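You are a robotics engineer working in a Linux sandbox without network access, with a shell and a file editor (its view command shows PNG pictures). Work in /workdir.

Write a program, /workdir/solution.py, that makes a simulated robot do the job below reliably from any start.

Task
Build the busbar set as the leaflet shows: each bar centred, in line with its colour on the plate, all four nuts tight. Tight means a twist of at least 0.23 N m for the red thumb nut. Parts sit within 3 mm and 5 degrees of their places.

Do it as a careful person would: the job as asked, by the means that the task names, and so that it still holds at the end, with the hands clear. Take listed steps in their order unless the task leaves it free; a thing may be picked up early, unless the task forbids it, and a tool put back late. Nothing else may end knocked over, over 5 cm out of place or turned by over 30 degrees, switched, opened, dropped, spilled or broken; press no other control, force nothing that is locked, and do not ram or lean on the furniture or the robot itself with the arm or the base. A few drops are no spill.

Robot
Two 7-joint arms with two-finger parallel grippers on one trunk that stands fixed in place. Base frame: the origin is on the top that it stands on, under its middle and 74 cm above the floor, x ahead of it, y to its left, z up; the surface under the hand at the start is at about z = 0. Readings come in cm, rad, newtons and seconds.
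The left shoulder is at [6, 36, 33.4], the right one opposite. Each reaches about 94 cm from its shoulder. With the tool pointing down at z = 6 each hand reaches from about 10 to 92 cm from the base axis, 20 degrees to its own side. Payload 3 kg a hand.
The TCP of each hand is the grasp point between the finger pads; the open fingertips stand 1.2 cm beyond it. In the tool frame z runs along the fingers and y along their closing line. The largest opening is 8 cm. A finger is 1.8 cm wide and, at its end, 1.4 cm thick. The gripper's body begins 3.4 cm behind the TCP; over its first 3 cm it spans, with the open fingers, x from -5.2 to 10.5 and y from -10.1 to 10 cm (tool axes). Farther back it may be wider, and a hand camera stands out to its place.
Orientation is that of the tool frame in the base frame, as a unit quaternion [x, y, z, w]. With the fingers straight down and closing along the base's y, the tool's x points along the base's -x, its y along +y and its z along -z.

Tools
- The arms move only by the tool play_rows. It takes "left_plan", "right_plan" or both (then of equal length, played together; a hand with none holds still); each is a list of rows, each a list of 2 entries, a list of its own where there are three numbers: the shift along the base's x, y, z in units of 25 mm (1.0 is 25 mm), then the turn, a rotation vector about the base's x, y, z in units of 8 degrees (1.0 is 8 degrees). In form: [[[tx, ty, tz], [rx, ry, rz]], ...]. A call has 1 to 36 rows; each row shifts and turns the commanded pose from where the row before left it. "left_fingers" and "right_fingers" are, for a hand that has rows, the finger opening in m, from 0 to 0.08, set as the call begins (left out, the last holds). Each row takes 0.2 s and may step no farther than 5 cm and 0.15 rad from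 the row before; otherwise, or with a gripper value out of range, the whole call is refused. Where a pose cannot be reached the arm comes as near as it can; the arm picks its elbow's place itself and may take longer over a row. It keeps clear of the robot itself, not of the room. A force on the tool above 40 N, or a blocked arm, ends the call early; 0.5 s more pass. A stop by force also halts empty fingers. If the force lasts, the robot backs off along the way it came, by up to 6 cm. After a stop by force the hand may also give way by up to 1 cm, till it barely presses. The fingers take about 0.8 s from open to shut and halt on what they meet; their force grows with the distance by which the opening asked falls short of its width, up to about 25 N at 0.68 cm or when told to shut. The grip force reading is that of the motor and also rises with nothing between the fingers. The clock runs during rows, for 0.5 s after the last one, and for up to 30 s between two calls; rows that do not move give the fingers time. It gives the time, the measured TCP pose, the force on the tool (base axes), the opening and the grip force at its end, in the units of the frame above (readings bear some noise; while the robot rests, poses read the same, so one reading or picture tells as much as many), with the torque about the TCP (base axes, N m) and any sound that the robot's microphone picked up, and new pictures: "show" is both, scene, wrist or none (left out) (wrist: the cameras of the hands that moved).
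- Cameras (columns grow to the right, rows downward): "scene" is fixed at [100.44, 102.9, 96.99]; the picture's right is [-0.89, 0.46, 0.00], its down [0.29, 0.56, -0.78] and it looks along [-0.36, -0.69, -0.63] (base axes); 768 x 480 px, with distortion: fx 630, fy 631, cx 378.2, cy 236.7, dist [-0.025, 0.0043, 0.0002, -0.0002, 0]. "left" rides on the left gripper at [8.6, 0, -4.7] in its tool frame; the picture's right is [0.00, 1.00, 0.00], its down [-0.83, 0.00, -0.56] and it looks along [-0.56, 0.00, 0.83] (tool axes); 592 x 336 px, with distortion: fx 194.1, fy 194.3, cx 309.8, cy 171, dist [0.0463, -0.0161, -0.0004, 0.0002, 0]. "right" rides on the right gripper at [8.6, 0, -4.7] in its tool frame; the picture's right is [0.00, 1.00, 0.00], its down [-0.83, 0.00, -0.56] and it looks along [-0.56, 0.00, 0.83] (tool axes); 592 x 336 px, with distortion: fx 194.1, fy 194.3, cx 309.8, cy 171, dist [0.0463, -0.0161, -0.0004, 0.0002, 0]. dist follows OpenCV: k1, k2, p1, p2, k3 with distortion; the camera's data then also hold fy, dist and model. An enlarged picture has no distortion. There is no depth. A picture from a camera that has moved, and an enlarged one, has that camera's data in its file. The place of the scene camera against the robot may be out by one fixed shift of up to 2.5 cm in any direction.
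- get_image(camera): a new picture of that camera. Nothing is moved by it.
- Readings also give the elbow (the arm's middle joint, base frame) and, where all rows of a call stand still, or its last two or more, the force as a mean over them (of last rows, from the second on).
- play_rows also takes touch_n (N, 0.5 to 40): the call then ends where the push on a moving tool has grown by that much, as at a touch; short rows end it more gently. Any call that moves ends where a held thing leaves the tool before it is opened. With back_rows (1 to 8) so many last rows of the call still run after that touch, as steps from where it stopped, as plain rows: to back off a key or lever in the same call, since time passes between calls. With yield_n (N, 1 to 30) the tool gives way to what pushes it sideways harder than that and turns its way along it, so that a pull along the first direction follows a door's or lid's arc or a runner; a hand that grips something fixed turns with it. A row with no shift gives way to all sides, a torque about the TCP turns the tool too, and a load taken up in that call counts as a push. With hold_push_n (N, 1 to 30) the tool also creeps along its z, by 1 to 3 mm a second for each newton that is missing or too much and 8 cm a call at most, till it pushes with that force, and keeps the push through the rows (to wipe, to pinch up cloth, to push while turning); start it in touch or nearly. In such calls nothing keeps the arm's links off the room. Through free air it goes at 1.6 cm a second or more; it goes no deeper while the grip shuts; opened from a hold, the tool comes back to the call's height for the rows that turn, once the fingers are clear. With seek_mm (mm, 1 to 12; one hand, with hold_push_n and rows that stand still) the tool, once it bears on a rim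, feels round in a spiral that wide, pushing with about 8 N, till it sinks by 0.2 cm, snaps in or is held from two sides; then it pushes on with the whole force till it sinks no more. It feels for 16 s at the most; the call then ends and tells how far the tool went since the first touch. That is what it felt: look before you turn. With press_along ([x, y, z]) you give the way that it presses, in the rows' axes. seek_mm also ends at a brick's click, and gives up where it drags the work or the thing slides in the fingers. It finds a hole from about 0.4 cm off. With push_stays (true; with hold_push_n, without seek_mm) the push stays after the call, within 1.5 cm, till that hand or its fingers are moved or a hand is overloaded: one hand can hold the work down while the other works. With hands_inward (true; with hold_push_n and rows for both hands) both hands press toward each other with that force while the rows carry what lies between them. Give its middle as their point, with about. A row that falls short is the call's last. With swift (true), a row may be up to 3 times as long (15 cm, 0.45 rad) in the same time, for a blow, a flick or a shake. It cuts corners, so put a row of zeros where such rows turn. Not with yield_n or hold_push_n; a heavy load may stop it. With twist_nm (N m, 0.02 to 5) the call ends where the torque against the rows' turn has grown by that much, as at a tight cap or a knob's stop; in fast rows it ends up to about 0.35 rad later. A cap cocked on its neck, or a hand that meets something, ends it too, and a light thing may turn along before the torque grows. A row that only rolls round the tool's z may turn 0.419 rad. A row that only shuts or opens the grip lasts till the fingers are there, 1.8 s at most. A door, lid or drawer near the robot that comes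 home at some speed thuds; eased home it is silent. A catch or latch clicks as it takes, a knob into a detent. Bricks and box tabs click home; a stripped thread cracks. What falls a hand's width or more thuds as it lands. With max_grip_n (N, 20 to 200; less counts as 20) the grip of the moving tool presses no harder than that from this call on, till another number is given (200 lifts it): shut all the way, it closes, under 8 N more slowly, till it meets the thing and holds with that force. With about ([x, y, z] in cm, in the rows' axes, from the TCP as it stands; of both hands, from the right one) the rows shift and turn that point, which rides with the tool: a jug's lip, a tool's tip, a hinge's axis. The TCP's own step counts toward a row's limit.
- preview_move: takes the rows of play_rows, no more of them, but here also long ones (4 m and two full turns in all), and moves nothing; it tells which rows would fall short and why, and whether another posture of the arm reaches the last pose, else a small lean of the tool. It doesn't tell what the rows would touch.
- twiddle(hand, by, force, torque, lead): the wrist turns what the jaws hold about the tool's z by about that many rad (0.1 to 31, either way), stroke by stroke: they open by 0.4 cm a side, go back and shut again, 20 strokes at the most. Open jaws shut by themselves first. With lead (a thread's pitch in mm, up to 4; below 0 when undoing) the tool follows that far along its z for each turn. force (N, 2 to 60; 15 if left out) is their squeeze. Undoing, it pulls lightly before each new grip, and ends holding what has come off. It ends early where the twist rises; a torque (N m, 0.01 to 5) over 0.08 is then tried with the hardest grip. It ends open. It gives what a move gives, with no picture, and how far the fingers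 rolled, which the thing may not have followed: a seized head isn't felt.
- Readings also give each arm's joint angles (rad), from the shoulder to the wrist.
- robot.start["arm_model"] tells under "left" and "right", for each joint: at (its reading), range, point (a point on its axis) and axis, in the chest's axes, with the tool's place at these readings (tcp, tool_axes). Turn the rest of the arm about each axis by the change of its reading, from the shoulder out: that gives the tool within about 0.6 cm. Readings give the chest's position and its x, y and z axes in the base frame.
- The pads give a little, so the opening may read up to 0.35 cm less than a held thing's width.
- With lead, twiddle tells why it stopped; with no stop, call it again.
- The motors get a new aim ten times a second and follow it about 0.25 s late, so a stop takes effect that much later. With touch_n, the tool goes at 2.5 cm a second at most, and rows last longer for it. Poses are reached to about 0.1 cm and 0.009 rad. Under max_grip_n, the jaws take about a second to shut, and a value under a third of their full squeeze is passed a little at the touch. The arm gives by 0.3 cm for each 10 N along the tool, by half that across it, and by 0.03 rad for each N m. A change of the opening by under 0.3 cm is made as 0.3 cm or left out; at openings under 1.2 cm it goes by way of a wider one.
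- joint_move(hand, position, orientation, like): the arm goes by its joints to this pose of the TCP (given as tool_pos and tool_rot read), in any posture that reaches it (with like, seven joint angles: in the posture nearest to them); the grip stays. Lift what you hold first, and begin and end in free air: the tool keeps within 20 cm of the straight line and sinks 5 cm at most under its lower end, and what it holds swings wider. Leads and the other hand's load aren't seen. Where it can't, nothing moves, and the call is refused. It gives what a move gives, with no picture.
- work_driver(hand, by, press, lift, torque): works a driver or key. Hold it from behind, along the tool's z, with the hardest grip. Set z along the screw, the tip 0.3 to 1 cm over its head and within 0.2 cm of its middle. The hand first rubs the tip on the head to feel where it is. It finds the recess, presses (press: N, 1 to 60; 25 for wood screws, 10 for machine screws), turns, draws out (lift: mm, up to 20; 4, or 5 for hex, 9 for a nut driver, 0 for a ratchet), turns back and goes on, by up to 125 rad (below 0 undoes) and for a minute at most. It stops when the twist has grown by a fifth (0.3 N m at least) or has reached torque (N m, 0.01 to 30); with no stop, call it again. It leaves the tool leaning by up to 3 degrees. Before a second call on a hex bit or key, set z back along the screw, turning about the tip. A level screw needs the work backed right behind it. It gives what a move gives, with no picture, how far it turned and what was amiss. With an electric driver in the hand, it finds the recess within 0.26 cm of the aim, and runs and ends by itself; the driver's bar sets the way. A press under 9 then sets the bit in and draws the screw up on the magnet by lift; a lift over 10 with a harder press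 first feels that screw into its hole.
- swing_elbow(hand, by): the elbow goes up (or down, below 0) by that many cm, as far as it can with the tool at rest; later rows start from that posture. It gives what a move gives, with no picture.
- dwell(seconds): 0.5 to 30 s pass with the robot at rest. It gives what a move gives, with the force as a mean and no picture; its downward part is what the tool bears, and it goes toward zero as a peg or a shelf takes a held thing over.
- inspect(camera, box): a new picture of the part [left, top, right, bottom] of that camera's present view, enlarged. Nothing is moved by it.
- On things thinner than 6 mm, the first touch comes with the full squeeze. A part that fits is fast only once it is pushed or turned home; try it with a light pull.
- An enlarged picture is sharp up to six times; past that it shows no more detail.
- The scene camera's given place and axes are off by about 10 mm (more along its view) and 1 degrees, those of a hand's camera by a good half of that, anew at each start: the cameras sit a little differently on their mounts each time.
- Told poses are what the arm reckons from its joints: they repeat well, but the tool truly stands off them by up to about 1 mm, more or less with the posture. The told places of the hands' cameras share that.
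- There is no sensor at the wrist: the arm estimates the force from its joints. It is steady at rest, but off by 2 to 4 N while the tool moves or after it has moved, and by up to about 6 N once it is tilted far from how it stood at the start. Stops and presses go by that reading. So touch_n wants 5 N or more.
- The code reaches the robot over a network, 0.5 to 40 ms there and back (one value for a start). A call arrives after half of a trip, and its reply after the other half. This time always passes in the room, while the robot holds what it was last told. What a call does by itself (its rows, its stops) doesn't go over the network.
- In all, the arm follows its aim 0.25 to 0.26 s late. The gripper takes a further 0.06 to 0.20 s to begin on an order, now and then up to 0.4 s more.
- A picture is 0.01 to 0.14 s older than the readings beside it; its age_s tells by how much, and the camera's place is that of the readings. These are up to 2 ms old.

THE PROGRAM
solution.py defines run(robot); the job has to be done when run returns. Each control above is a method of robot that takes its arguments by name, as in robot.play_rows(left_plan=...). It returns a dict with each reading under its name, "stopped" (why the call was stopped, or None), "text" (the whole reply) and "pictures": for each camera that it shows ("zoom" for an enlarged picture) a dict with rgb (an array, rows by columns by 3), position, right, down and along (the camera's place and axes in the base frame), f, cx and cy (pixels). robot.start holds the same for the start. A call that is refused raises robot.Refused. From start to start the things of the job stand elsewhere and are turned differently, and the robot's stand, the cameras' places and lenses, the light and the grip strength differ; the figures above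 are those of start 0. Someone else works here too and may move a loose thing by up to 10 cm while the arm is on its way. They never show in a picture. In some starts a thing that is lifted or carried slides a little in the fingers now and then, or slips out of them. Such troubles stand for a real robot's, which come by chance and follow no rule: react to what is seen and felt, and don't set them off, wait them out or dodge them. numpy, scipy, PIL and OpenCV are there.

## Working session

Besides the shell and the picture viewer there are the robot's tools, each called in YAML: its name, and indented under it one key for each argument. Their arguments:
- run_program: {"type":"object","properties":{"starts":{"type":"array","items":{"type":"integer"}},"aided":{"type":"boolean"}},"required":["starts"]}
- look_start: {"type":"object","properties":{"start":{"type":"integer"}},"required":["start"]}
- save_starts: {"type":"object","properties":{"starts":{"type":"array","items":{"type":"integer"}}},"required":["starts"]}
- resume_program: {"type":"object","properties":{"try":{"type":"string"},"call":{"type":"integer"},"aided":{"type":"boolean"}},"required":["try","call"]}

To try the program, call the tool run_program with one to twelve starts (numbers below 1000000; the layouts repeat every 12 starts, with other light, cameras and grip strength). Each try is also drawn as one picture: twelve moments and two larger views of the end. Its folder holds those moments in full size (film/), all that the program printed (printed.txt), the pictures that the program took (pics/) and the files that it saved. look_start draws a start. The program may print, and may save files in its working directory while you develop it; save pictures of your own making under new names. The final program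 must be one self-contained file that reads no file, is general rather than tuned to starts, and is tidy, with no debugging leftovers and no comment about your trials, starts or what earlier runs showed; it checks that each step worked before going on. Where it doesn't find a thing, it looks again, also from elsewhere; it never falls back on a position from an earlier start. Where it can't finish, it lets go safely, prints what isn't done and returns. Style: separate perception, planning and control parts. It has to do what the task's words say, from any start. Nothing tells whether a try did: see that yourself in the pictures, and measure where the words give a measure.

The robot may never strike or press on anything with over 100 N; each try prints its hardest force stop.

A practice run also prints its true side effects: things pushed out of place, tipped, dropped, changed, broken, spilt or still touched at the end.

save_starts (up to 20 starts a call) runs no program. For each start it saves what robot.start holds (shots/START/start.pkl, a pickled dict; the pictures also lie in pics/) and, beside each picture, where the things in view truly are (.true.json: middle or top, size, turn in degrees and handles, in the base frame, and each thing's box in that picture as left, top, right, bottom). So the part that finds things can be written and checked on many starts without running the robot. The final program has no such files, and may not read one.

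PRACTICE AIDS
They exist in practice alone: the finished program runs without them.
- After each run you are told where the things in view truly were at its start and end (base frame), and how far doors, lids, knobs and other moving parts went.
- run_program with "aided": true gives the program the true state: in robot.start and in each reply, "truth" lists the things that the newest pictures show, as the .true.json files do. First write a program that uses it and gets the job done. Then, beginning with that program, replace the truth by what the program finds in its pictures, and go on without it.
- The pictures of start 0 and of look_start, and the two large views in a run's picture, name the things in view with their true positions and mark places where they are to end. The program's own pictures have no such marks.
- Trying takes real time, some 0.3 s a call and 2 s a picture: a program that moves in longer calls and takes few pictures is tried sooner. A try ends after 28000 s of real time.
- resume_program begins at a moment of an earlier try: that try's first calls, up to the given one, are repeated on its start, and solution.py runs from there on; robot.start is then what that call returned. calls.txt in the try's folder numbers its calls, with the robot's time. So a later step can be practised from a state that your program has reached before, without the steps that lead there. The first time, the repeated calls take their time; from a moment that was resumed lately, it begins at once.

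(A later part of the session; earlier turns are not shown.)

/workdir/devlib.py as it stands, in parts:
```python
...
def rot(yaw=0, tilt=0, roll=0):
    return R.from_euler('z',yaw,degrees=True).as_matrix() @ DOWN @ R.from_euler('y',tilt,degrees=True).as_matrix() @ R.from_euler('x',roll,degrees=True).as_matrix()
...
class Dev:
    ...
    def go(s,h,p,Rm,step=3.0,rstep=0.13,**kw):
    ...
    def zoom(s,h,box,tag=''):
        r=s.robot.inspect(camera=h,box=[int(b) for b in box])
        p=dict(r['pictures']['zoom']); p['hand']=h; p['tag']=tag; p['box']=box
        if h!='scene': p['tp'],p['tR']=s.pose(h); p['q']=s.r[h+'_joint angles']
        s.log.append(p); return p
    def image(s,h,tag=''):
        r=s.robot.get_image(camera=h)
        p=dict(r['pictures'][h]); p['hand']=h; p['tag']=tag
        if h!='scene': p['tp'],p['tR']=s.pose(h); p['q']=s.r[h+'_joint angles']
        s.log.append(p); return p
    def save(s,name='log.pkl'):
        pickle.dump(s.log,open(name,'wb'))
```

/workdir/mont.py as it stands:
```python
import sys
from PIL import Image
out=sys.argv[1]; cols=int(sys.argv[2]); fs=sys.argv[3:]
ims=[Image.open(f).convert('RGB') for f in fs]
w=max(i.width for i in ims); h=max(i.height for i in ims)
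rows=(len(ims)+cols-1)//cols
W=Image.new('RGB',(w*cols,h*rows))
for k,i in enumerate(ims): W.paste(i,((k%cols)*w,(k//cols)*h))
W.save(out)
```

run_program:
  starts: [1]

```text
start 1: the program ran to its end; ended at 37 s after 51 calls; force stops 0; side effects: none; picture: runs/004_start1/film.png
truly, at the start (base frame, cm): brown support middle [65.3, -9.1, 1.3], turned 169.0 degrees; grey clamp middle [47.0, 26.7, 1.0], turned 179.0 degrees; brown support middle [59.5, -8.6, 1.3], turned 176.0 degrees; grey clamp middle [36.4, 27.0, 1.0], turned 165.0 degrees; red busbar middle [47.3, -44.9, 1.8], turned 94.0 degrees; yellow busbar middle [55.6, -44.3, 1.8], turned 94.0 degrees; blue busbar middle [43.1, -45.2, 1.8], turned 94.0 degrees; black busbar middle [51.4, -44.6, 1.8], turned 94.0 degrees; phase barrier middle [38.9, -45.5, 3.1], turned 94.0 degrees; phase barrier middle [34.7, -45.8, 3.1], turned 94.0 degrees; phase barrier middle [30.5, -46.1, 3.1], turned 94.0 degrees; clear shroud middle [60.5, 20.7, 1.2], turned 81.0 degrees; red thumb nut middle [64.5, -25.0, 0.8], turned 97.0 degrees; red thumb nut middle [58.7, -22.4, 0.8], turned 86.0 degrees; red thumb nut middle [67.8, 6.1, 0.8], turned 81.0 degrees; red thumb nut middle [61.6, 3.8, 0.8], turned 82.0 degrees
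truly, at the end (base frame, cm): brown support middle [65.3, -9.1, 1.3], turned 169.0 degrees; grey clamp middle [47.0, 26.7, 1.0], turned 179.0 degrees; brown support middle [59.5, -8.6, 1.3], turned 176.0 degrees; grey clamp middle [36.4, 27.0, 1.0], turned 165.0 degrees; red busbar middle [47.3, -44.9, 1.8], turned 94.0 degrees; yellow busbar middle [55.6, -44.3, 1.8], turned 94.0 degrees; blue busbar middle [43.1, -45.2, 1.8], turned 94.0 degrees; black busbar middle [51.4, -44.6, 1.8], turned 94.0 degrees; phase barrier middle [38.9, -45.5, 3.1], turned 94.0 degrees; phase barrier middle [34.7, -45.8, 3.1], turned 94.0 degrees; phase barrier middle [30.5, -46.1, 3.1], turned 94.0 degrees; clear shroud middle [60.5, 20.7, 1.2], turned 81.0 degrees; red thumb nut middle [64.5, -25.0, 0.8], turned 97.0 degrees; red thumb nut middle [58.7, -22.4, 0.8], turned 86.0 degrees; red thumb nut middle [67.8, 6.1, 0.8], turned 81.0 degrees; red thumb nut middle [61.6, 3.8, 0.8], turned 82.0 degrees
0.0, 33.41]
chest axes: [[1.0, 0.0, 0.0], [0.0, 1.0, 0.0], [0.0, 0.0, 1.0]]
(335, 592, 3) 324.3 298.9 246.4 0.5063955783843994
9 -45 0 [42.6363961 -8.6363961 16.98     ] [36.55527778 -2.55527778 21.68      ]
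go right [42.64 -8.64 16.98] err [-0.04  0.01 -0.02] [-0.26 -0.02 -0.54] None [0.3, -1.5, -0.9] 30.8
go right [42.64 -8.64 16.98] err [ 0.02 -0.07 -0.03] [-0.08  0.41  0.08] None [0.3, -1.8, -1.2] 31.5
time: 31.5
left_tool_pos: [45.04, 44.97, 29.98]
left_tool_rot: [0.0, 1.0, 0.001, -0.001]
left_wrist_force: [0.9, -0.9, -0.7]
left_wrist_torque: [0.24, -0.09, -0.02]
left_grip_width: 8.01
left_finger_force: 0.0
left_joint angles: [-0.129, -0.412, -0.093, 2.583, -0.049, 0.97, -0.187]
left_elbow: [0.79, 36.1, 65.6]
right_tool_pos: [42.66, -8.71, 16.95]
right_tool_rot: [0.382, 0.924, -0.002, -0.003]
right_wrist_force: [0.3, -1.8, -1.2]
right_wrist_torque: [0.37, 0.03, -0.08]
right_grip_width: 8.01
right_finger_force: 0.1
right_joint angles: [0.195, 0.014, 0.443, 2.532, -0.003, 0.6, 1.424]
right_elbow: [13.11, -31.0, 64.9]
right joints allow a turn about the tool's z of: [0.524, -5.061]
chest position: [0.02, 0.0, 33.41]
chest axes: [[1.0, 0.0, 0.0], [0.0, 1.0, 0.0], [0.0, 0.0, 1.0]]
(335, 592, 3) 324.3 297.4 246.4 0.4824104309082031
10 -90 0 [42.   -8.9  16.98] [42.   -0.3  21.68]
go right [42.   -8.9  16.98] err [ 0.04 -0.02  0.07] [ 0.   -0.16  0.16] None [0.3, -0.3, -2.2] 36.0
go right [42.   -8.9  16.98] err [-0.02  0.03 -0.08] [-0.08 -0.08  0.16] None [0.2, 0.0, -2.1] 36.7
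time: 36.7
left_tool_pos: [45.04, 44.97, 29.98]
left_tool_rot: [0.0, 1.0, 0.002, -0.001]
left_wrist_force: [0.9, -1.1, -0.7]
left_wrist_torque: [0.25, -0.08, -0.03]
left_grip_width: 8.01
left_finger_force: 0.0
left_joint angles: [-0.129, -0.412, -0.093, 2.583, -0.049, 0.97, -0.187]
left_elbow: [0.79, 36.1, 65.6]
right_tool_pos: [41.98, -8.87, 16.9]
right_tool_rot: [0.706, 0.708, 0.0, 0.001]
right_wrist_force: [0.2, 0.0, -2.1]
right_wrist_torque: [0.17, 0.04, -0.16]
right_grip_width: 8.01
right_finger_force: 0.1
right_joint angles: [2.238, 0.349, -1.539, 2.531, 0.571, 0.682, 1.806]
right_elbow: [5.59, -22.21, 63.0]
right joints allow a turn about the tool's z of: [0.524, -6.283]
chest position: [0.02, 0.0, 33.41]
chest axes: [[1.0, 0.0, 0.0], [0.0, 1.0, 0.0], [0.0, 0.0, 1.0]]
(335, 592, 3) 324.3 298.9 246.4 0.5011000633239746
(335, 592, 3) 185.3 315.5 170.3
(335, 592, 3) 653.6 494.7 237.1
(335, 592, 3) 198.4 337.7 169.9
(335, 592, 3) 946.7 1582.2 873.3
(335, 592, 3) 2780.4 221.3 324.2
```

```bash
cd /workdir; D=runs/004_start1; ls $D; grep -E "^go|^/|allow|right_joint" $D/printed.txt; python3 mont.py tmp/a.png 3 $(ls $D/pics/*zoom.png | head -12)
```

```text
calls.txt
film
film.png
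log.pkl
pics
printed.txt
solution.py
/workdir/runs/004_start1
go left [45 45 30] err [ 0.02  0.02 -0.03] [ 0.    0.11 -0.11] None [0.6, -0.7, -0.4] 3.1
go right [ 50 -30  30] err [0.03 0.01 0.02] [-0.34  0.11  0.23] None [0.5, -0.7, -3.8] 4.0
go right [42.2  -8.   18.86] err [-0.03 -0.05 -0.02] [ 0.23  0.11 -0.46] None [1.1, 0.5, -1.9] 6.3
go right [42.2  -8.   18.86] err [ 0.01  0.03 -0.07] [ 0.   -0.23  0.11] None [-0.2, 0.5, -1.5] 7.0
right_joint angles: [0.241, -0.033, 0.419, 2.527, 0.017, 0.641, 0.646]
right joints allow a turn about the tool's z of: [1.396, -4.189]
go right [41.78 -8.   15.86] err [-0.04 -0.03  0.09] [ 0.02 -0.18 -0.11] None [1.3, -1.0, -2.8] 8.4
go right [41.78 -8.   15.86] err [ 0.04  0.02 -0.04] [ 0.   -0.07  0.  ] None [1.1, -1.2, -3.3] 9.1
right_joint angles: [0.14, 0.009, 0.466, 2.644, -1.119, 0.276, 1.665]
right joints allow a turn about the tool's z of: [0.349, -5.236]
go right [42.64 -7.36 16.98] err [ 0.   -0.02  0.04] [-0.09  0.21  0.28] None [1.2, 0.2, -2.6] 11.0
go right [42.64 -7.36 16.98] err [ 0.01 -0.01  0.06] [-0.04  0.11  0.18] None [1.2, 0.2, -2.5] 11.7
right_joint angles: [0.178, 0.033, 0.482, 2.51, -0.028, 0.604, -0.105]
right joints allow a turn about the tool's z of: [2.094, -3.491]
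go right [42.   -7.1  16.98] err [ 0.    0.02 -0.05] [-0.08  0.08 -0.4 ] None [0.9, 0.2, -2.1] 13.6
go right [42.   -7.1  16.98] err [-0.01  0.04 -0.06] [-0.08  0.08  0.16] None [1.0, 0.3, -1.8] 14.3
right_joint angles: [0.173, 0.028, 0.503, 2.52, -0.026, 0.599, -0.876]
right joints allow a turn about the tool's z of: [2.967, -2.618]
go right [ 42.   -15.21  15.29] err [ 0.02 -0.01  0.08] [ 0.49 -0.41 -0.36] None [-0.6, -0.8, -1.6] 15.8
go right [ 42.   -15.21  15.29] err [ 0.03 -0.03 -0.09] [-0.34  0.18 -0.04] None [-1.0, -0.7, -2.3] 16.6
right_joint angles: [0.133, -0.054, 0.335, 2.7, 1.138, 0.531, -2.117]
right joints allow a turn about the tool's z of: [4.189, -1.396]
go right [41.36 -7.36 16.98] err [ 0.02 -0.07  0.06] [-0.17  0.19  0.23] None [0.7, -0.6, -2.3] 18.8
go right [41.36 -7.36 16.98] err [-0.07  0.   -0.06] [-0.12  0.3   0.08] None [0.1, -0.7, -1.8] 19.5
right_joint angles: [0.201, 0.009, 0.48, 2.543, -0.005, 0.597, -1.672]
right joints allow a turn about the tool's z of: [3.665, -1.92]
go right [41.11 -7.84 16.98] err [-0.    0.   -0.05] [ 0.46 -0.04  0.13] None [-1.4, 2.0, -3.5] 21.0
go right [41.11 -7.84 16.98] err [0.03 0.04 0.  ] [-0.24 -0.09  0.02] None [-1.2, 1.8, -1.8] 21.7
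right_joint angles: [0.202, -0.007, 0.475, 2.559, -0.002, 0.592, -2.286]
right joints allow a turn about the tool's z of: [4.363, -1.222]
go right [42.   -7.1  16.98] err [ 0.01 -0.04  0.04] [-0.   -0.16 -0.32] None [-0.4, -1.6, -1.3] 24.4
go right [42.   -7.1  16.98] err [ 0.   -0.04  0.04] [-0.   -0.16 -0.16] None [-0.5, -1.5, -1.3] 25.1
right_joint angles: [0.215, 0.021, 0.459, 2.525, -0.021, 0.593, -0.878]
right joints allow a turn about the tool's z of: [2.967, -2.618]
go right [42.2  -8.   18.86] err [ 0.08 -0.01  0.01] [ 0.46 -0.11  0.23] None [-0.3, -0.1, 0.1] 28.2
go right [42.2  -8.   18.86] err [ 0.05 -0.03 -0.05] [0.11 0.23 0.23] None [-0.3, 0.3, 0.1] 28.9
right_joint angles: [0.209, -0.031, 0.449, 2.524, 0.03, 0.648, 0.63]
right joints allow a turn about the tool's z of: [1.396, -4.189]
go right [42.64 -8.64 16.98] err [-0.04  0.01 -0.02] [-0.26 -0.02 -0.54] None [0.3, -1.5, -0.9] 30.8
go right [42.64 -8.64 16.98] err [ 0.02 -0.07 -0.03] [-0.08  0.41  0.08] None [0.3, -1.8, -1.2] 31.5
right_joint angles: [0.195, 0.014, 0.443, 2.532, -0.003, 0.6, 1.424]
right joints allow a turn about the tool's z of: [0.524, -5.061]
go right [42.   -8.9  16.98] err [ 0.04 -0.02  0.07] [ 0.   -0.16  0.16] None [0.3, -0.3, -2.2] 36.0
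go right [42.   -8.9  16.98] err [-0.02  0.03 -0.08] [-0.08 -0.08  0.16] None [0.2, 0.0, -2.1] 36.7
right_joint angles: [2.238, 0.349, -1.539, 2.531, 0.571, 0.682, 1.806]
right joints allow a turn about the tool's z of: [0.524, -6.283]
```

View /workdir/tmp/a.png

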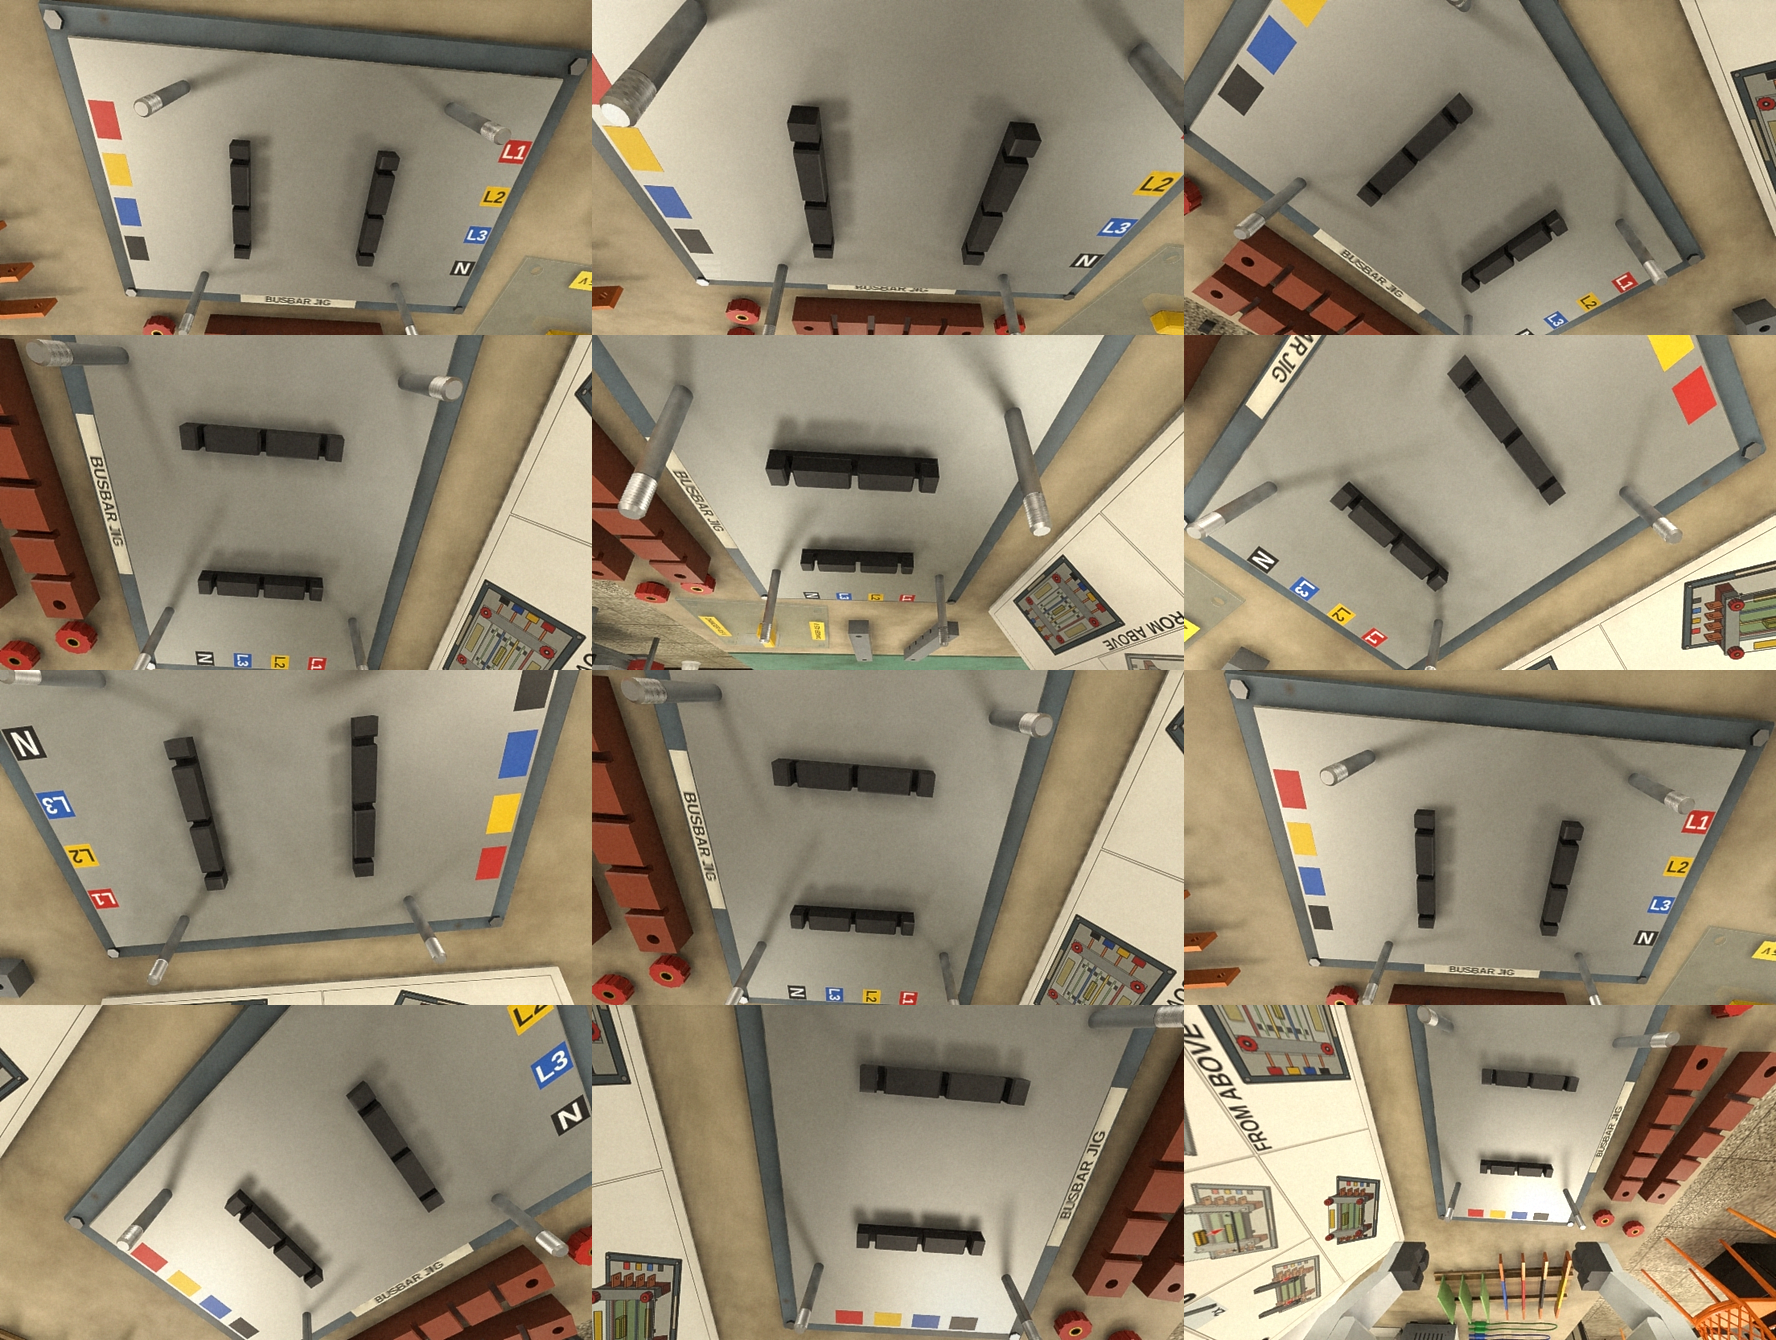

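```bash
cd /workdir; cat > tmp/c.py <<'EOF'
import pickle, numpy as np
np.set_printoptions(precision=3,suppress=True,linewidth=150)
from scipy.spatial.transform import Rotation as R
L=pickle.load(open('runs/004_start1/log.pkl','rb'))
for p in L:
    M=np.array([p['right'],p['down'],p['along']])
    print(p['tag'],p['position'],p['tR'].T@(p['position']-p['tp']), R.from_matrix(p['tR'].T@M.T).as_euler('xyz',degrees=True), p['f'],p['cx'],p['cy'],p.get('box'))
print({k:v for k,v in L[0].items() if k!='rgb'})
def bp(p,u,v,z):
    d=p['along']+p['right']*(u-p['cx'])/p['f']+p['down']*(v-p['cy'])/p['f']
    return p['position']+d*(z-p['position'][2])/d[2]
Z=[p for p in L if 'box' in p]
def tri(obs):
    A=np.zeros((3,3));b=np.zeros(3)
    for k,u,v in obs:
        p=Z[k]; u-=592*(k%3); v-=335*(k//3)
        d=p['along']+p['right']*(u-p['cx'])/p['f']+p['down']*(v-p['cy'])/p['f']; d/=np.linalg.norm(d)
        P=np.eye(3)-np.outer(d,d); A+=P;b+=P@p['position']
    return np.linalg.solve(A,b)
print('stud rr',tri([(0,142,107),(3,1044-592+592-592+0,389),(6,438,955),(5,1672,536)]))
print('stud rr',tri([(0,142,107),(6,438,955),(5,1672,536)]))
print('red patch',tri([(0,104,119),(6,490,863),(5,1694,401)]))
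print('L1',tri([(0,515,152),(6,103,898),(5,1374,637)]))
print('N',tri([(0,462,268),(6,24,744),(5,1263,559)]))
print('blk',tri([(0,136,249),(2,1240,88),(6,531,690)]))
print('stud rl',tri([(0,502,136),(6,156,978),(2,1664,278)]))
print('bolt rr',tri([(0,53,19),(6,496,921),(5,1751,451)]))
print('bolt rl',tri([(0,578,66),(6,114,953),(2,1693,258)]))
for u,v in [(70,37),(562,77),(452,303),(138,287)]: print(bp(Z[0],u,v,1.0))
for u,v in [(230,142),(249,142),(234,258),(251,258)]: print(bp(Z[0],u,v,2.2))
EOF
python3 tmp/c.py
```

```text
v0 [33.69 -7.82 23.54] [ 8.501  0.167 -4.784] [-34.214  -0.056  90.075] 194.1 309.8 171.0 None
v0 [33.69 -7.82 23.54] [ 8.501  0.167 -4.784] [-34.214  -0.054  90.073] 324.3 298.9 248.0 [np.float64(128.43917990535084), np.float64(19.863849033786266), np.float64(488.43917990535084), np.float64(223.86384903378627)]
v1 [32.08 -7.82 16.53] [ 8.522  0.16  -4.77 ] [-34.205  -0.078  90.036] 194.1 309.8 171.0 None
v1 [32.08 -7.82 16.53] [ 8.522  0.16  -4.77 ] [-34.205  -0.078  90.036] 327.9 300.6 304.4 [np.float64(127.98940542209931), 0, np.float64(487.9894054220993), np.float64(175.35330132909695)]
v2 [ 36.56 -13.3   21.84] [ 8.508  0.143 -4.784] [-34.233  -0.073  90.032] 194.1 309.8 171.0 None
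v2 [ 36.56 -13.3   21.84] [ 8.508  0.143 -4.784] [-34.234  -0.072  90.038] 324.3 298.9 246.4 [np.float64(128.82636957779295), np.float64(20.227744106354194), np.float64(488.82636957779295), np.float64(224.22774410635418)]
v3 [ 41.85 -15.59  21.69] [ 8.536  0.171 -4.758] [-34.194  -0.009  90.12 ] 194.1 309.8 171.0 None
v3 [ 41.85 -15.59  21.69] [ 8.536  0.171 -4.758] [-34.194  -0.007  90.12 ] 324.3 298.9 246.4 [np.float64(128.16499631198678), np.float64(20.721860225092712), np.float64(488.1649963119868), np.float64(224.7218602250927)]
v4 [ 41.9  -25.01  15.12] [ 8.529  0.123 -4.766] [-34.25   -0.012  89.979] 194.1 309.8 171.0 None
v4 [ 41.9  -25.01  15.12] [ 8.529  0.123 -4.766] [-34.25   -0.012  89.979] 324.2 298.9 243.1 [np.float64(128.6136366651129), np.float64(22.007969429138683), np.float64(488.6136366651129), np.float64(226.00796942913868)]
v5 [ 47.24 -13.47  21.65] [ 8.517  0.149 -4.748] [-34.173  -0.018  90.022] 194.1 309.8 171.0 None
v5 [ 47.24 -13.47  21.65] [ 8.517  0.149 -4.748] [-34.175  -0.018  90.022] 324.3 300.5 246.4 [np.float64(127.33056422705147), np.float64(20.04023995648052), np.float64(487.33056422705147), np.float64(224.04023995648052)]
v6 [49.49 -9.42 21.8 ] [ 8.516  0.166 -4.799] [-34.222   0.008  90.086] 194.1 309.8 171.0 None
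v6 [49.49 -9.42 21.8 ] [ 8.516  0.166 -4.799] [-34.222   0.008  90.086] 324.3 298.9 246.4 [np.float64(128.27171070783942), np.float64(20.733342572398612), np.float64(488.2717107078394), np.float64(224.7333425723986)]
v7 [ 41.83 -15.67  21.8 ] [ 8.53   0.132 -4.78 ] [-34.229  -0.038  89.931] 194.1 309.8 171.0 None
v7 [ 41.83 -15.67  21.8 ] [ 8.53   0.132 -4.78 ] [-34.229  -0.038  89.931] 324.3 297.4 246.4 [np.float64(129.03372203673024), np.float64(20.651567033636923), np.float64(489.03372203673024), np.float64(224.65156703363692)]
v8 [33.74 -7.95 23.6 ] [ 8.529  0.124 -4.756] [-34.215  -0.005  90.016] 194.1 309.8 171.0 None
v8 [33.74 -7.95 23.6 ] [ 8.529  0.124 -4.756] [-34.215  -0.005  90.016] 324.3 298.9 246.4 [np.float64(128.77368406788952), np.float64(20.931730201662646), np.float64(488.7736840678895), np.float64(224.93173020166265)]
v9 [36.75 -2.57 21.77] [ 8.54   0.145 -4.787] [-34.147   0.063  89.993] 194.1 309.8 171.0 None
v9 [36.75 -2.57 21.77] [ 8.54   0.145 -4.787] [-34.147   0.063  89.993] 324.3 297.4 246.4 [np.float64(129.47258235917752), np.float64(20.82899742028681), np.float64(489.4725823591775), np.float64(224.8289974202868)]
v10 [42.12 -0.36 21.66] [ 8.503  0.171 -4.772] [-34.197   0.019  90.04 ] 194.1 309.8 171.0 None
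v10 [42.12 -0.36 21.67] [ 8.503  0.171 -4.782] [-34.197   0.019  90.04 ] 324.3 298.9 246.4 [np.float64(128.24561130261696), np.float64(20.66202229431228), np.float64(488.24561130261696), np.float64(224.6620222943123)]
full [42.12 -0.36 21.67] [ 8.503  0.171 -4.782] [-34.197   0.019  90.037] 185.3 315.5 170.3 [0, 0, 592, 336]
sq [42.12 -0.36 21.67] [ 8.503  0.171 -4.782] [-34.197   0.017  90.034] 653.6 494.7 237.1 [200, 100, 300, 200]
tall [42.12 -0.36 21.67] [ 8.503  0.171 -4.782] [-34.197   0.017  90.034] 198.4 337.7 169.9 [200, 0, 300, 336]
corner [42.12 -0.36 21.67] [ 8.503  0.171 -4.782] [-34.197   0.017  90.034] 946.7 1582.2 873.3 [0, 0, 100, 56]
tiny [42.12 -0.36 21.67] [ 8.503  0.171 -4.782] [-34.197   0.017  90.034] 2780.4 221.3 324.2 [300, 150, 330, 170]
{'position': array([33.69, -7.82, 23.54]), 'right': array([-0.001,  1.   , -0.001]), 'down': array([0.825, 0.001, 0.566]), 'along': array([ 0.566, -0.   , -0.825]), 'f': 194.1, 'cx': 309.8, 'cy': 171.0, 'fy': 194.3, 'dist': array([ 0.046, -0.016, -0.   ,  0.   ,  0.   ]), 'model': 'radial', 'age_s': 0.043, 'hand': 'right', 'tag': 'v0', 'tp': array([42.21, -7.97, 18.79]), 'tR': array([[-1.   , -0.002,  0.004],
       [-0.002,  1.   ,  0.   ],
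       [-0.004, -0.   , -1.   ]]), 'q': [0.241, -0.033, 0.419, 2.527, 0.017, 0.641, 0.646]}
stud rr [ 36.564 -14.826   8.372]
stud rr [ 36.618 -14.837   8.355]
red patch [ 38.445 -19.98    2.569]
L1 [40.421  6.083  2.389]
N [50.003  5.359  2.36 ]
blk [ 47.796 -20.475   2.876]
stud rl [37.683  1.204  8.471]
bolt rr [ 33.397 -21.299   2.147]
bolt rl [35.546  7.972  2.229]
[ 34.248 -21.186   1.   ]
[36.301  8.435  1.   ]
[55.485  6.768  1.   ]
[ 53.516 -22.614   1.   ]
[ 39.952 -12.326   2.2  ]
[ 39.951 -11.087   2.2  ]
[ 49.322 -13.119   2.2  ]
[ 49.32  -11.732   2.2  ]
```

```bash
cd /workdir; cat > geo.py <<'EOF'
"""dev: free-parameter edge fitting for measuring geometry"""
import numpy as np, cv2, pickle
from scipy.spatial.transform import Rotation as R
from scipy.optimize import least_squares
np.set_printoptions(precision=3,suppress=True,linewidth=150)
class V:
    def __init__(s,p):
        s.p=p; s.rgb=p['rgb']; s.f=p['f']; s.cx=p['cx']; s.cy=p['cy']; s.C=np.array(p['position'],float)
        M=np.array([p['right'],p['down'],p['along']],float); u,_,vt=np.linalg.svd(M); s.M=u@vt
        s.img=cv2.GaussianBlur(p['rgb'].astype(np.float32),(0,0),0.8)
    def pose(s,he,dp=None):
        M=R.from_rotvec(he[3:]).as_matrix()@s.M; C=s.C+s.M.T@he[:3]
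        if dp is not None:
            C=C+dp[:3]; M=M@R.from_rotvec(dp[3:]).as_matrix().T
        return C,M
    def proj(s,X,C,M):
        d=(X-C)@M.T
        return np.stack([s.cx+s.f*d[:,0]/d[:,2], s.cy+s.f*d[:,1]/d[:,2]],1), d[:,2]
def seg(a,b,n,n1=(0,0,1),n2=None,m=0.1):
    a=np.array(a,float);b=np.array(b,float)
    t=np.linspace(m,1-m,n)[:,None]
    T=(b-a)/np.linalg.norm(b-a)
    n2=n1 if n2 is None else n2
    return np.hstack([a+t*(b-a),np.tile(np.r_[T,n1,n2],(n,1))])
def rect(cx,cy,hx,hy,z,nx,ny,side=False,m=0.1):
    o=[]
    for s in(-1,1):
        o.append(seg((cx-hx,cy+s*hy,z),(cx+hx,cy+s*hy,z),nx,(0,0,1),(0,s,0) if side else None,m))
        o.append(seg((cx+s*hx,cy-hy,z),(cx+s*hx,cy+hy,z),ny,(0,0,1),(s,0,0) if side else None,m))
    return np.vstack(o)
def foot(cx,cy,hx,hy,z,nx,ny,m=0.1):
    o=[]
    for s in(-1,1):
        o.append(seg((cx-hx,cy+s*hy,z),(cx+hx,cy+s*hy,z),nx,(0,s,0),None,m))
        o.append(seg((cx+s*hx,cy-hy,z),(cx+s*hx,cy+hy,z),ny,(s,0,0),None,m))
    return np.vstack(o)
def circ(cx,cy,r,z,n):
    a=np.arange(n)*2*np.pi/n
    return np.c_[cx+r*np.cos(a),cy+r*np.sin(a),np.full(n,z),-np.sin(a),np.cos(a),np.zeros(n),np.tile([0,0,1,0,0,1],(n,1))]
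def sil(cx,cy,r,z0,z1,n,Cl):
    d=Cl[:2]-[cx,cy]; D=np.linalg.norm(d); a0=np.arctan2(d[1],d[0]); b=np.arccos(min(r/D,.99))
    o=[]
    for s in(-1,1):
        x,y=cx+r*np.cos(a0+s*b),cy+r*np.sin(a0+s*b)
        o.append(seg((x,y,z0),(x,y,z1),n,(d[0],d[1],0),None,0.))
    return np.vstack(o)
def measure(v,p,n,rng,K=3,thr=2.5):
    s=np.arange(-rng-1,rng+1.01,0.5); t=np.stack([-n[:,1],n[:,0]],1)
    prof=0
    for a in(-1.5,0,1.5):
        q=p[:,None,:]+s[None,:,None]*n[:,None,:]+a*t[:,None,:]
        prof=prof+cv2.remap(v.img,q[...,0].astype(np.float32),q[...,1].astype(np.float32),cv2.INTER_CUBIC,borderMode=cv2.BORDER_REPLICATE)/3
    g=np.linalg.norm(prof[:,2:]-prof[:,:-2],axis=2); s=s[1:-1]
    c=g[:,1:-1]; pk=(c>g[:,:-2])&(c>=g[:,2:])&(c>thr)&(c>0.25*c.max(1,keepdims=True))
    off=0.25*(g[:,:-2]-g[:,2:])/np.minimum(g[:,:-2]-2*c+g[:,2:],-1e-6)
    pos=s[1:-1]+off
    sc=np.where(pk,c/(1+(pos/rng*1.5)**2),0); k=sc.argmax(1); i=np.arange(len(p))
    return pos[i,k],sc[i,k]>0
def occluded(P,Cl,boxes):
    occ=np.zeros(len(P),bool); d=Cl-P
    for c,h in boxes:
        c=np.array(c);h=np.array(h)-0.02
        with np.errstate(all='ignore'):
            t1=(c-h-P)/d; t2=(c+h-P)/d
        lo=np.minimum(t1,t2).max(1); hi=np.maximum(t1,t2).min(1)
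        occ|=(lo<hi)&(hi>0)&(lo<1)
    return occ
def fit(views,model,g0,free,x_obj,he0,rngs=(8,6,4,3,2,2),free_he=True,vsig=(0.04,0.001),objfree=(1,1,0,1),gid=None):
    """model(g,Cl)->(E,boxes); x_obj = x,y,z,yaw"""
    g=dict(g0); gid=gid or list(range(len(views))); ng=max(gid)+1
    x=np.r_[[g[k] for k in free],x_obj,he0,np.zeros(6*ng)]; nf=len(free); x00=x.copy()
    def unpack(x):
        gg=dict(g); gg.update(zip(free,x[:nf])); o=x[nf:nf+4]
        return gg,o[:3],R.from_euler('z',o[3]).as_matrix(),x[nf+4:nf+10],x[nf+10:].reshape(-1,6)
    for rng in rngs:
        gg,t,Ro,he,dp=unpack(x); obs=[]
        for k,v in enumerate(views):
            C,M=v.pose(he,dp[gid[k]]); Cl=Ro.T@(C-t); E,boxes=model(gg,Cl)
            d=Cl-E[:,:3]; d/=np.linalg.norm(d,axis=1,keepdims=True)
            vis=(np.maximum((d*E[:,6:9]).sum(1),(d*E[:,9:12]).sum(1))>0.12)&~occluded(E[:,:3],Cl,boxes)
            p,z=v.proj(E[:,:3]@Ro.T+t,C,M); p2,_=v.proj((E[:,:3]+0.01*E[:,3:6])@Ro.T+t,C,M)
            H,W=v.img.shape[:2]
            vis&=(z>1)&(p[:,0]>4)&(p[:,0]<W-5)&(p[:,1]>4)&(p[:,1]<H-5)
            idx=np.where(vis)[0]
            if len(idx)==0: obs.append((idx,np.zeros((0,2)),np.zeros((0,2)),Cl)); continue
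            tt=(p2-p)[idx]; tt/=np.linalg.norm(tt,axis=1,keepdims=True); n=np.stack([-tt[:,1],tt[:,0]],1)
            s,ok=measure(v,p[idx],n,rng*getattr(v,'rs',1))
            obs.append((idx[ok],(p[idx]+s[:,None]*n)[ok],n[ok],Cl))
        def res(x,raw=False):
            gg,t,Ro,he,dp=unpack(x); r=[]
            for k,v in enumerate(views):
                idx,q,n,Cl=obs[k]; E,_=model(gg,Cl); C,M=v.pose(he,dp[gid[k]])
                p,_=v.proj(E[idx,:3]@Ro.T+t,C,M); r.append(((p-q)*n).sum(1))
            r=np.concatenate(r)
            if raw: return r
            c=max(0.4,rng/4); r=np.sign(r)*c*np.sqrt(np.log1p((r/c)**2))
            return np.r_[r,(dp[:,:3]/vsig[0]).ravel(),(dp[:,3:]/vsig[1]).ravel(),(x[nf:nf+4]-x00[nf:nf+4])*1e3*(1-np.array(objfree)),(he-he0)*(np.r_[1,1,1,50,50,50] if free_he else 1e4),(x[:nf]-x00[:nf])*0.5]
        x=least_squares(res,x,max_nfev=4,x_scale='jac').x
        r=res(x,True); print('rng',rng,'n',len(r),'mad',np.median(abs(r)))
    gg,t,Ro,he,dp=unpack(x)
    return gg,x[nf:nf+4],he,dp,obs
def draw(v,E,t,Ro,C,M,obs=None,sc=2):
    im=cv2.resize(v.rgb,None,fx=sc,fy=sc,interpolation=cv2.INTER_CUBIC)
    idx=obs[0]
    p,z=v.proj(E[idx,:3]@Ro.T+t,C,M)
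    for a,b in zip(p,obs[1]):
        cv2.circle(im,tuple(int(x) for x in ((b+.5)*sc-.5)*16),16,(255,0,0),-1,cv2.LINE_AA,4)
        cv2.circle(im,tuple(int(x) for x in ((a+.5)*sc-.5)*16),12,(0,255,0),-1,cv2.LINE_AA,4)
    return im
EOF
cat > tmp/jig.py <<'EOF'
import sys; sys.path.insert(0,'.')
from geo import *
from PIL import Image
L=pickle.load(open('runs/004_start1/log.pkl','rb'))
views=[V(p) for p in L if 'box' in p and p['tag'][0]=='v']
g0=dict(pz=1.2,pitch=3.2,pv=13.05,phu=1.1,phv=0.9,qv=13.05,qhu=1.1,qhv=0.9,su=7.0,sv=8.0,sr=0.4,plu=9.5,plv=14.4,fu=11,fv=15.8,fz=0.8,cv=4.5,chv=0.6,chu=4.4,cz=2.4)
def model(g,Cl):
    E=[];B=[]
    for k in range(4):
        E.append(rect((k-1.5)*g['pitch'],-g['pv'],g['phu'],g['phv'],g['pz'],4,4,m=.2))
        E.append(rect((k-1.5)*g['pitch'],g['qv'],g['qhu'],g['qhv'],g['pz'],4,4,m=.2))
    for a in(-1,1):
        for b in(-1,1):
            E.append(sil(a*g['su'],b*g['sv'],g['sr'],g['pz']+.5,g['pz']+4,8,Cl))
            B.append(((a*g['su'],b*g['sv'],g['pz']+3),(.28,.28,3)))
    if FULL:
        E.append(rect(0,0,g['plu'],g['plv'],g['pz'],20,30,m=.05))
        for b in(-1,1):
            E.append(rect(0,b*g['cv'],g['chu'],g['chv'],g['cz'],12,3,side=True))
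            E.append(foot(0,b*g['cv'],g['chu'],g['chv'],g['pz'],12,3))
    return np.vstack(E),B
FULL=False
g0['pz']=2.4
g,o,he,dp,obs=fit(views,model,g0,['pitch','pv','phu','phv','qv','qhu','qhv','su','sv','sr'],[44.17,-7.25,0,np.radians(-4.4)],np.zeros(6),rngs=(10,8,6,4,3,2),objfree=(1,1,1,1))
print({k:round(float(v),3) for k,v in g.items()},o,he[:3],np.degrees(he[3:])); print(dp[:,:3],np.degrees(dp[:,3:]))
pickle.dump((g,o,he,dp),open('tmp/jig1.pkl','wb'))
Ro=R.from_euler('z',o[3]).as_matrix()
ims=[draw(views[k],model(g,obs[k][3])[0],o[:3],Ro,*views[k].pose(he,dp[k]),obs[k],sc=1.5) for k in (0,3,6,9)]
Image.fromarray(np.vstack([np.hstack(ims[:2]),np.hstack(ims[2:])])).save('tmp/a.png')
EOF
time python3 tmp/jig.py
```

```text
rng 10 n 1556 mad 0.32733702966130285
rng 8 n 1559 mad 0.3605771117908878
rng 6 n 1562 mad 0.3198007248806547
rng 4 n 1567 mad 0.20691221497059364
rng 3 n 1561 mad 0.11830168276679243
rng 2 n 1547 mad 0.10264614569744152
{'pz': 2.4, 'pitch': 3.401, 'pv': 14.017, 'phu': 1.203, 'phv': 0.911, 'qv': 13.876, 'qhu': 0.792, 'qhv': 0.691, 'su': 7.501, 'sv': 8.504, 'sr': 0.383, 'plu': 9.5, 'plv': 14.4, 'fu': 11.0, 'fv': 15.8, 'fz': 0.8, 'cv': 4.5, 'chv': 0.6, 'chu': 4.4, 'cz': 2.4} [44.433 -7.288 -0.879 -0.075] [-0.175 -0.106 -0.534] [-0.28   0.006 -0.003]
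[[-0.009 -0.001 -0.009]
 [-0.004 -0.003  0.006]
 [-0.023 -0.001 -0.   ]
 [ 0.01   0.     0.014]
 [ 0.017  0.001  0.002]
 [ 0.004  0.014  0.009]
 [-0.003  0.    -0.012]
 [-0.014 -0.008  0.01 ]
 [ 0.009  0.009  0.006]
 [ 0.008 -0.01  -0.007]
 [ 0.006 -0.001 -0.018]] [[ 0.005  0.016 -0.006]
 [ 0.003  0.014  0.009]
 [ 0.005  0.018  0.002]
 [ 0.016 -0.008 -0.017]
 [ 0.003 -0.009 -0.025]
 [ 0.028  0.001  0.013]
 [ 0.005 -0.     0.01 ]
 [ 0.002  0.01   0.004]
 [ 0.01  -0.003  0.007]
 [-0.003 -0.007 -0.001]
 [ 0.014 -0.002 -0.002]]
real	0m27.698s
user	0m28.916s
sys	0m0.285s
```

View /workdir/tmp/a.png

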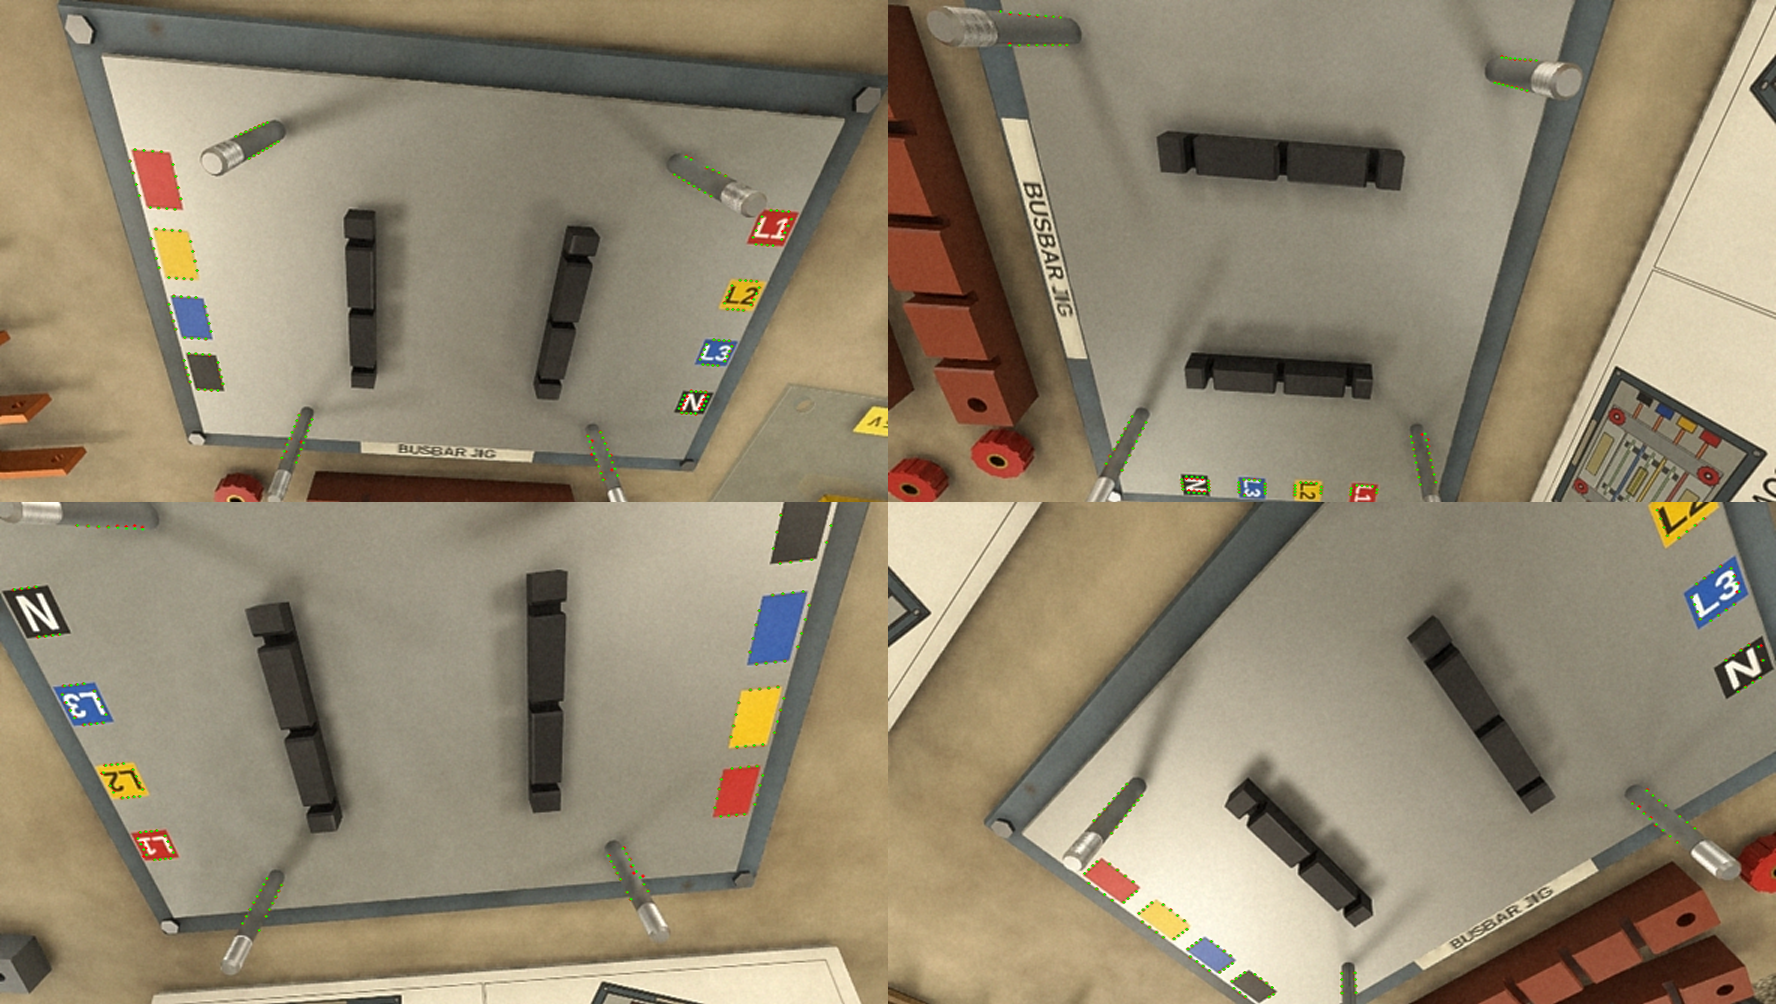

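```bash
cd /workdir; cat > tmp/jig2.py <<'EOF'
import sys; sys.path.insert(0,'.')
from geo import *
from PIL import Image
L=pickle.load(open('runs/004_start1/log.pkl','rb'))
views=[V(p) for p in L if 'box' in p and p['tag'][0]=='v']
g,o,he,dp=pickle.load(open('tmp/jig1.pkl','rb'))
Ro=R.from_euler('z',o[3]).as_matrix(); t=np.array([o[0],o[1],0]); pz=o[2]+2.4
def bp(k,u,v,z):
    vv=views[k]; C,M=vv.pose(he,dp[k]); d=M.T@np.array([(u-vv.cx)/vv.f,(v-vv.cy)/vv.f,1]); return Ro.T@(C+d*(z-C[2])/d[2]-t)
def tri(obs):
    A=np.zeros((3,3));b=np.zeros(3)
    for k,u,v in obs:
        vv=views[k]; C,M=vv.pose(he,dp[k]); d=M.T@np.array([(u-vv.cx)/vv.f,(v-vv.cy)/vv.f,1]); d/=np.linalg.norm(d)
        P=np.eye(3)-np.outer(d,d); A+=P;b+=P@C
    return Ro.T@(np.linalg.solve(A,b)-t)
print(pz)
for u,v in [(104,55),(842,119)]: print('plate',bp(0,u/1.5,v/1.5,pz))
print('stud',tri([(0,142,107),(6,438,955-670),(5,1672-1184,536-335)]))
print('bolt rr',tri([(0,53,19),(6,496,921-670),(5,1751-1184,451-335)]))
print('bolt rl',tri([(0,578,66),(6,114,953-670),(2,1693-1184,258)]))
print('comb',tri([(0,345/1.5,217/1.5),(6,561/1.5,(811-502)/1.5)]))
for u,v in [(1163,131),(1404,151),(1399,189),(1158,171)]: print('comb',bp(3,(u-888)/1.5,v/1.5,pz),bp(3,(u-888)/1.5,v/1.5,pz+1.2))
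for u,v in [(58,0),(880,75),]: print('frame',bp(0,u/1.5,v/1.5,0),bp(0,u/1.5,v/1.5,0.8))
for u,v in [(160,935),(757,886)]: print('frame',bp(6,u/1.5,(v-502)/1.5,0),bp(6,u/1.5,(v-502)/1.5,0.8))
# leaflet
for u,v in [(1558-1184,670-335),(1776-1184,550-335)]: print('leaflet',bp(5,u,v,0))
print(bp(6,558,967-670,0),bp(6,103,997-670,0))
EOF
python3 tmp/jig2.py
cat > exp.py <<'EOF'
def run(robot):
    d=Dev(robot)
    T=robot.start['truth']
    def get(n): return [np.array(t['centre']) for t in T if t['name']==n]
    def look(h,J,yaw,tilt,dist,size,tag,offs=((0,0,0),)):
        Rm=rot(yaw,tilt)
        lk=Rm@np.array([-0.35,0,0.94])
        p=J-lk*dist-Rm@np.array([8.6,0,-4.7])
        d.go(h,p,Rm)
        im=d.image(h,tag)
        for o in offs:
            X=J+np.array(o); c=proj(im,X); D=(X-im['position'])@im['along']
            w=size*194/D/2; hh=w*336/592
            d.zoom(h,[max(0,c[0]-w),max(0,c[1]-hh),min(592,c[0]+w),min(336,c[1]+hh)],tag)
    d.go('left',[45,45,30],rot())
    h='right'
    d.go(h,[50,-30,30],rot())
    J=np.array([44.4,-7.3,1.5])
    for yaw in (0,90): look(h,J,yaw,0,24,42,'jig')
    for yaw,tilt in ((90,0),(0,0),(0,-15),(90,20)): look(h,J+[-.3,-4.5,1],yaw,tilt,18,14,'comb')
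    for yaw,tilt in ((90,-15),(0,-15),(45,0)): look(h,J+[6.8,-9,6],yaw,tilt,14,8,'stud')
    S=get('brown support')[1]
    for yaw,tilt in ((0,0),(0,15),(45,0),(90,0),(90,15)): look(h,S+[0,0,1],yaw,tilt,17,21,'support')
    look(h,S+[0,0,1],0,-20,15,9,'slot',offs=((0,0,0),(0,-6,0)))
    N=get('red thumb nut')[1]
    for yaw,tilt in ((0,0),(0,-20),(90,0),(90,20)): look(h,N+[0,0,.5],yaw,tilt,14,8,'nut')
    B=get('blue busbar')[0]
    for yaw,tilt in ((0,0),(45,0),(90,0),(90,20),(135,0)): look(h,B+[6,0,0],yaw,tilt,22,36,'bars')
    for yaw,tilt in ((135,0),(90,20),(90,0),(45,0)): look(h,B+[-8,0,2],yaw,tilt,20,22,'barr')
    d.go(h,[45,-45,30],rot())
    h='left'
    for yaw in (0,-90,-45,-135): look(h,J,yaw,0,24,42,'jig')
    d.go(h,[50,10,25],rot(-45))
    S=get('grey clamp')[0]
    for yaw,tilt in ((0,0),(0,-20),(-45,0),(-90,0),(-90,15)): look(h,S+[0,0,1],yaw,tilt,17,21,'clamp')
    S=get('clear shroud')[0]
    for yaw,tilt in ((-90,0),(-90,15),(-45,0),(0,0),(0,15)): look(h,S,yaw,tilt,22,32,'shroud',offs=((0,0,0),)); 
    look(h,S,0,0,16,10,'handle',offs=((0,0,0),(-6,9,-1),(-8,-7,-1)))
    look(h,S,-90,0,16,10,'handle',offs=((0,0,0),(-6,9,-1),(8,7,-1)))
    d.save()
EOF
cat devlib.py exp.py > solution.py
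```

```text
1.5212105321658003
plate [ -9.642 -14.779   1.521]
plate [-9.666 14.766  1.521]
stud [-7.504 -8.48   7.868]
bolt rr [-10.412 -15.619   1.216]
bolt rl [-10.428  15.541   1.213]
comb [-4.533 -5.57   2.943]
comb [ 4.646 -5.567  1.521] [ 4.273 -5.758  2.721]
comb [-4.666 -5.556  1.521] [-4.495 -5.748  2.721]
comb [-4.681 -4.12   1.521] [-4.509 -4.396  2.721]
comb [ 5.022 -4.086  1.521] [ 4.628 -4.364  2.721]
frame [-11.263 -16.895   0.   ] [-11.256 -16.381   0.8  ]
frame [-11.281  16.592   0.   ] [-11.273  15.986   0.8  ]
frame [-11.944  17.443   0.   ] [-11.311  16.755   0.8  ]
frame [-11.933 -17.335   0.   ] [-11.3   -16.768   0.8  ]
leaflet [-20.699   4.975   0.   ]
leaflet [-20.2   -15.406   0.   ]
[-17.233 -23.412   0.   ] [-16.684  19.927   0.   ]
```

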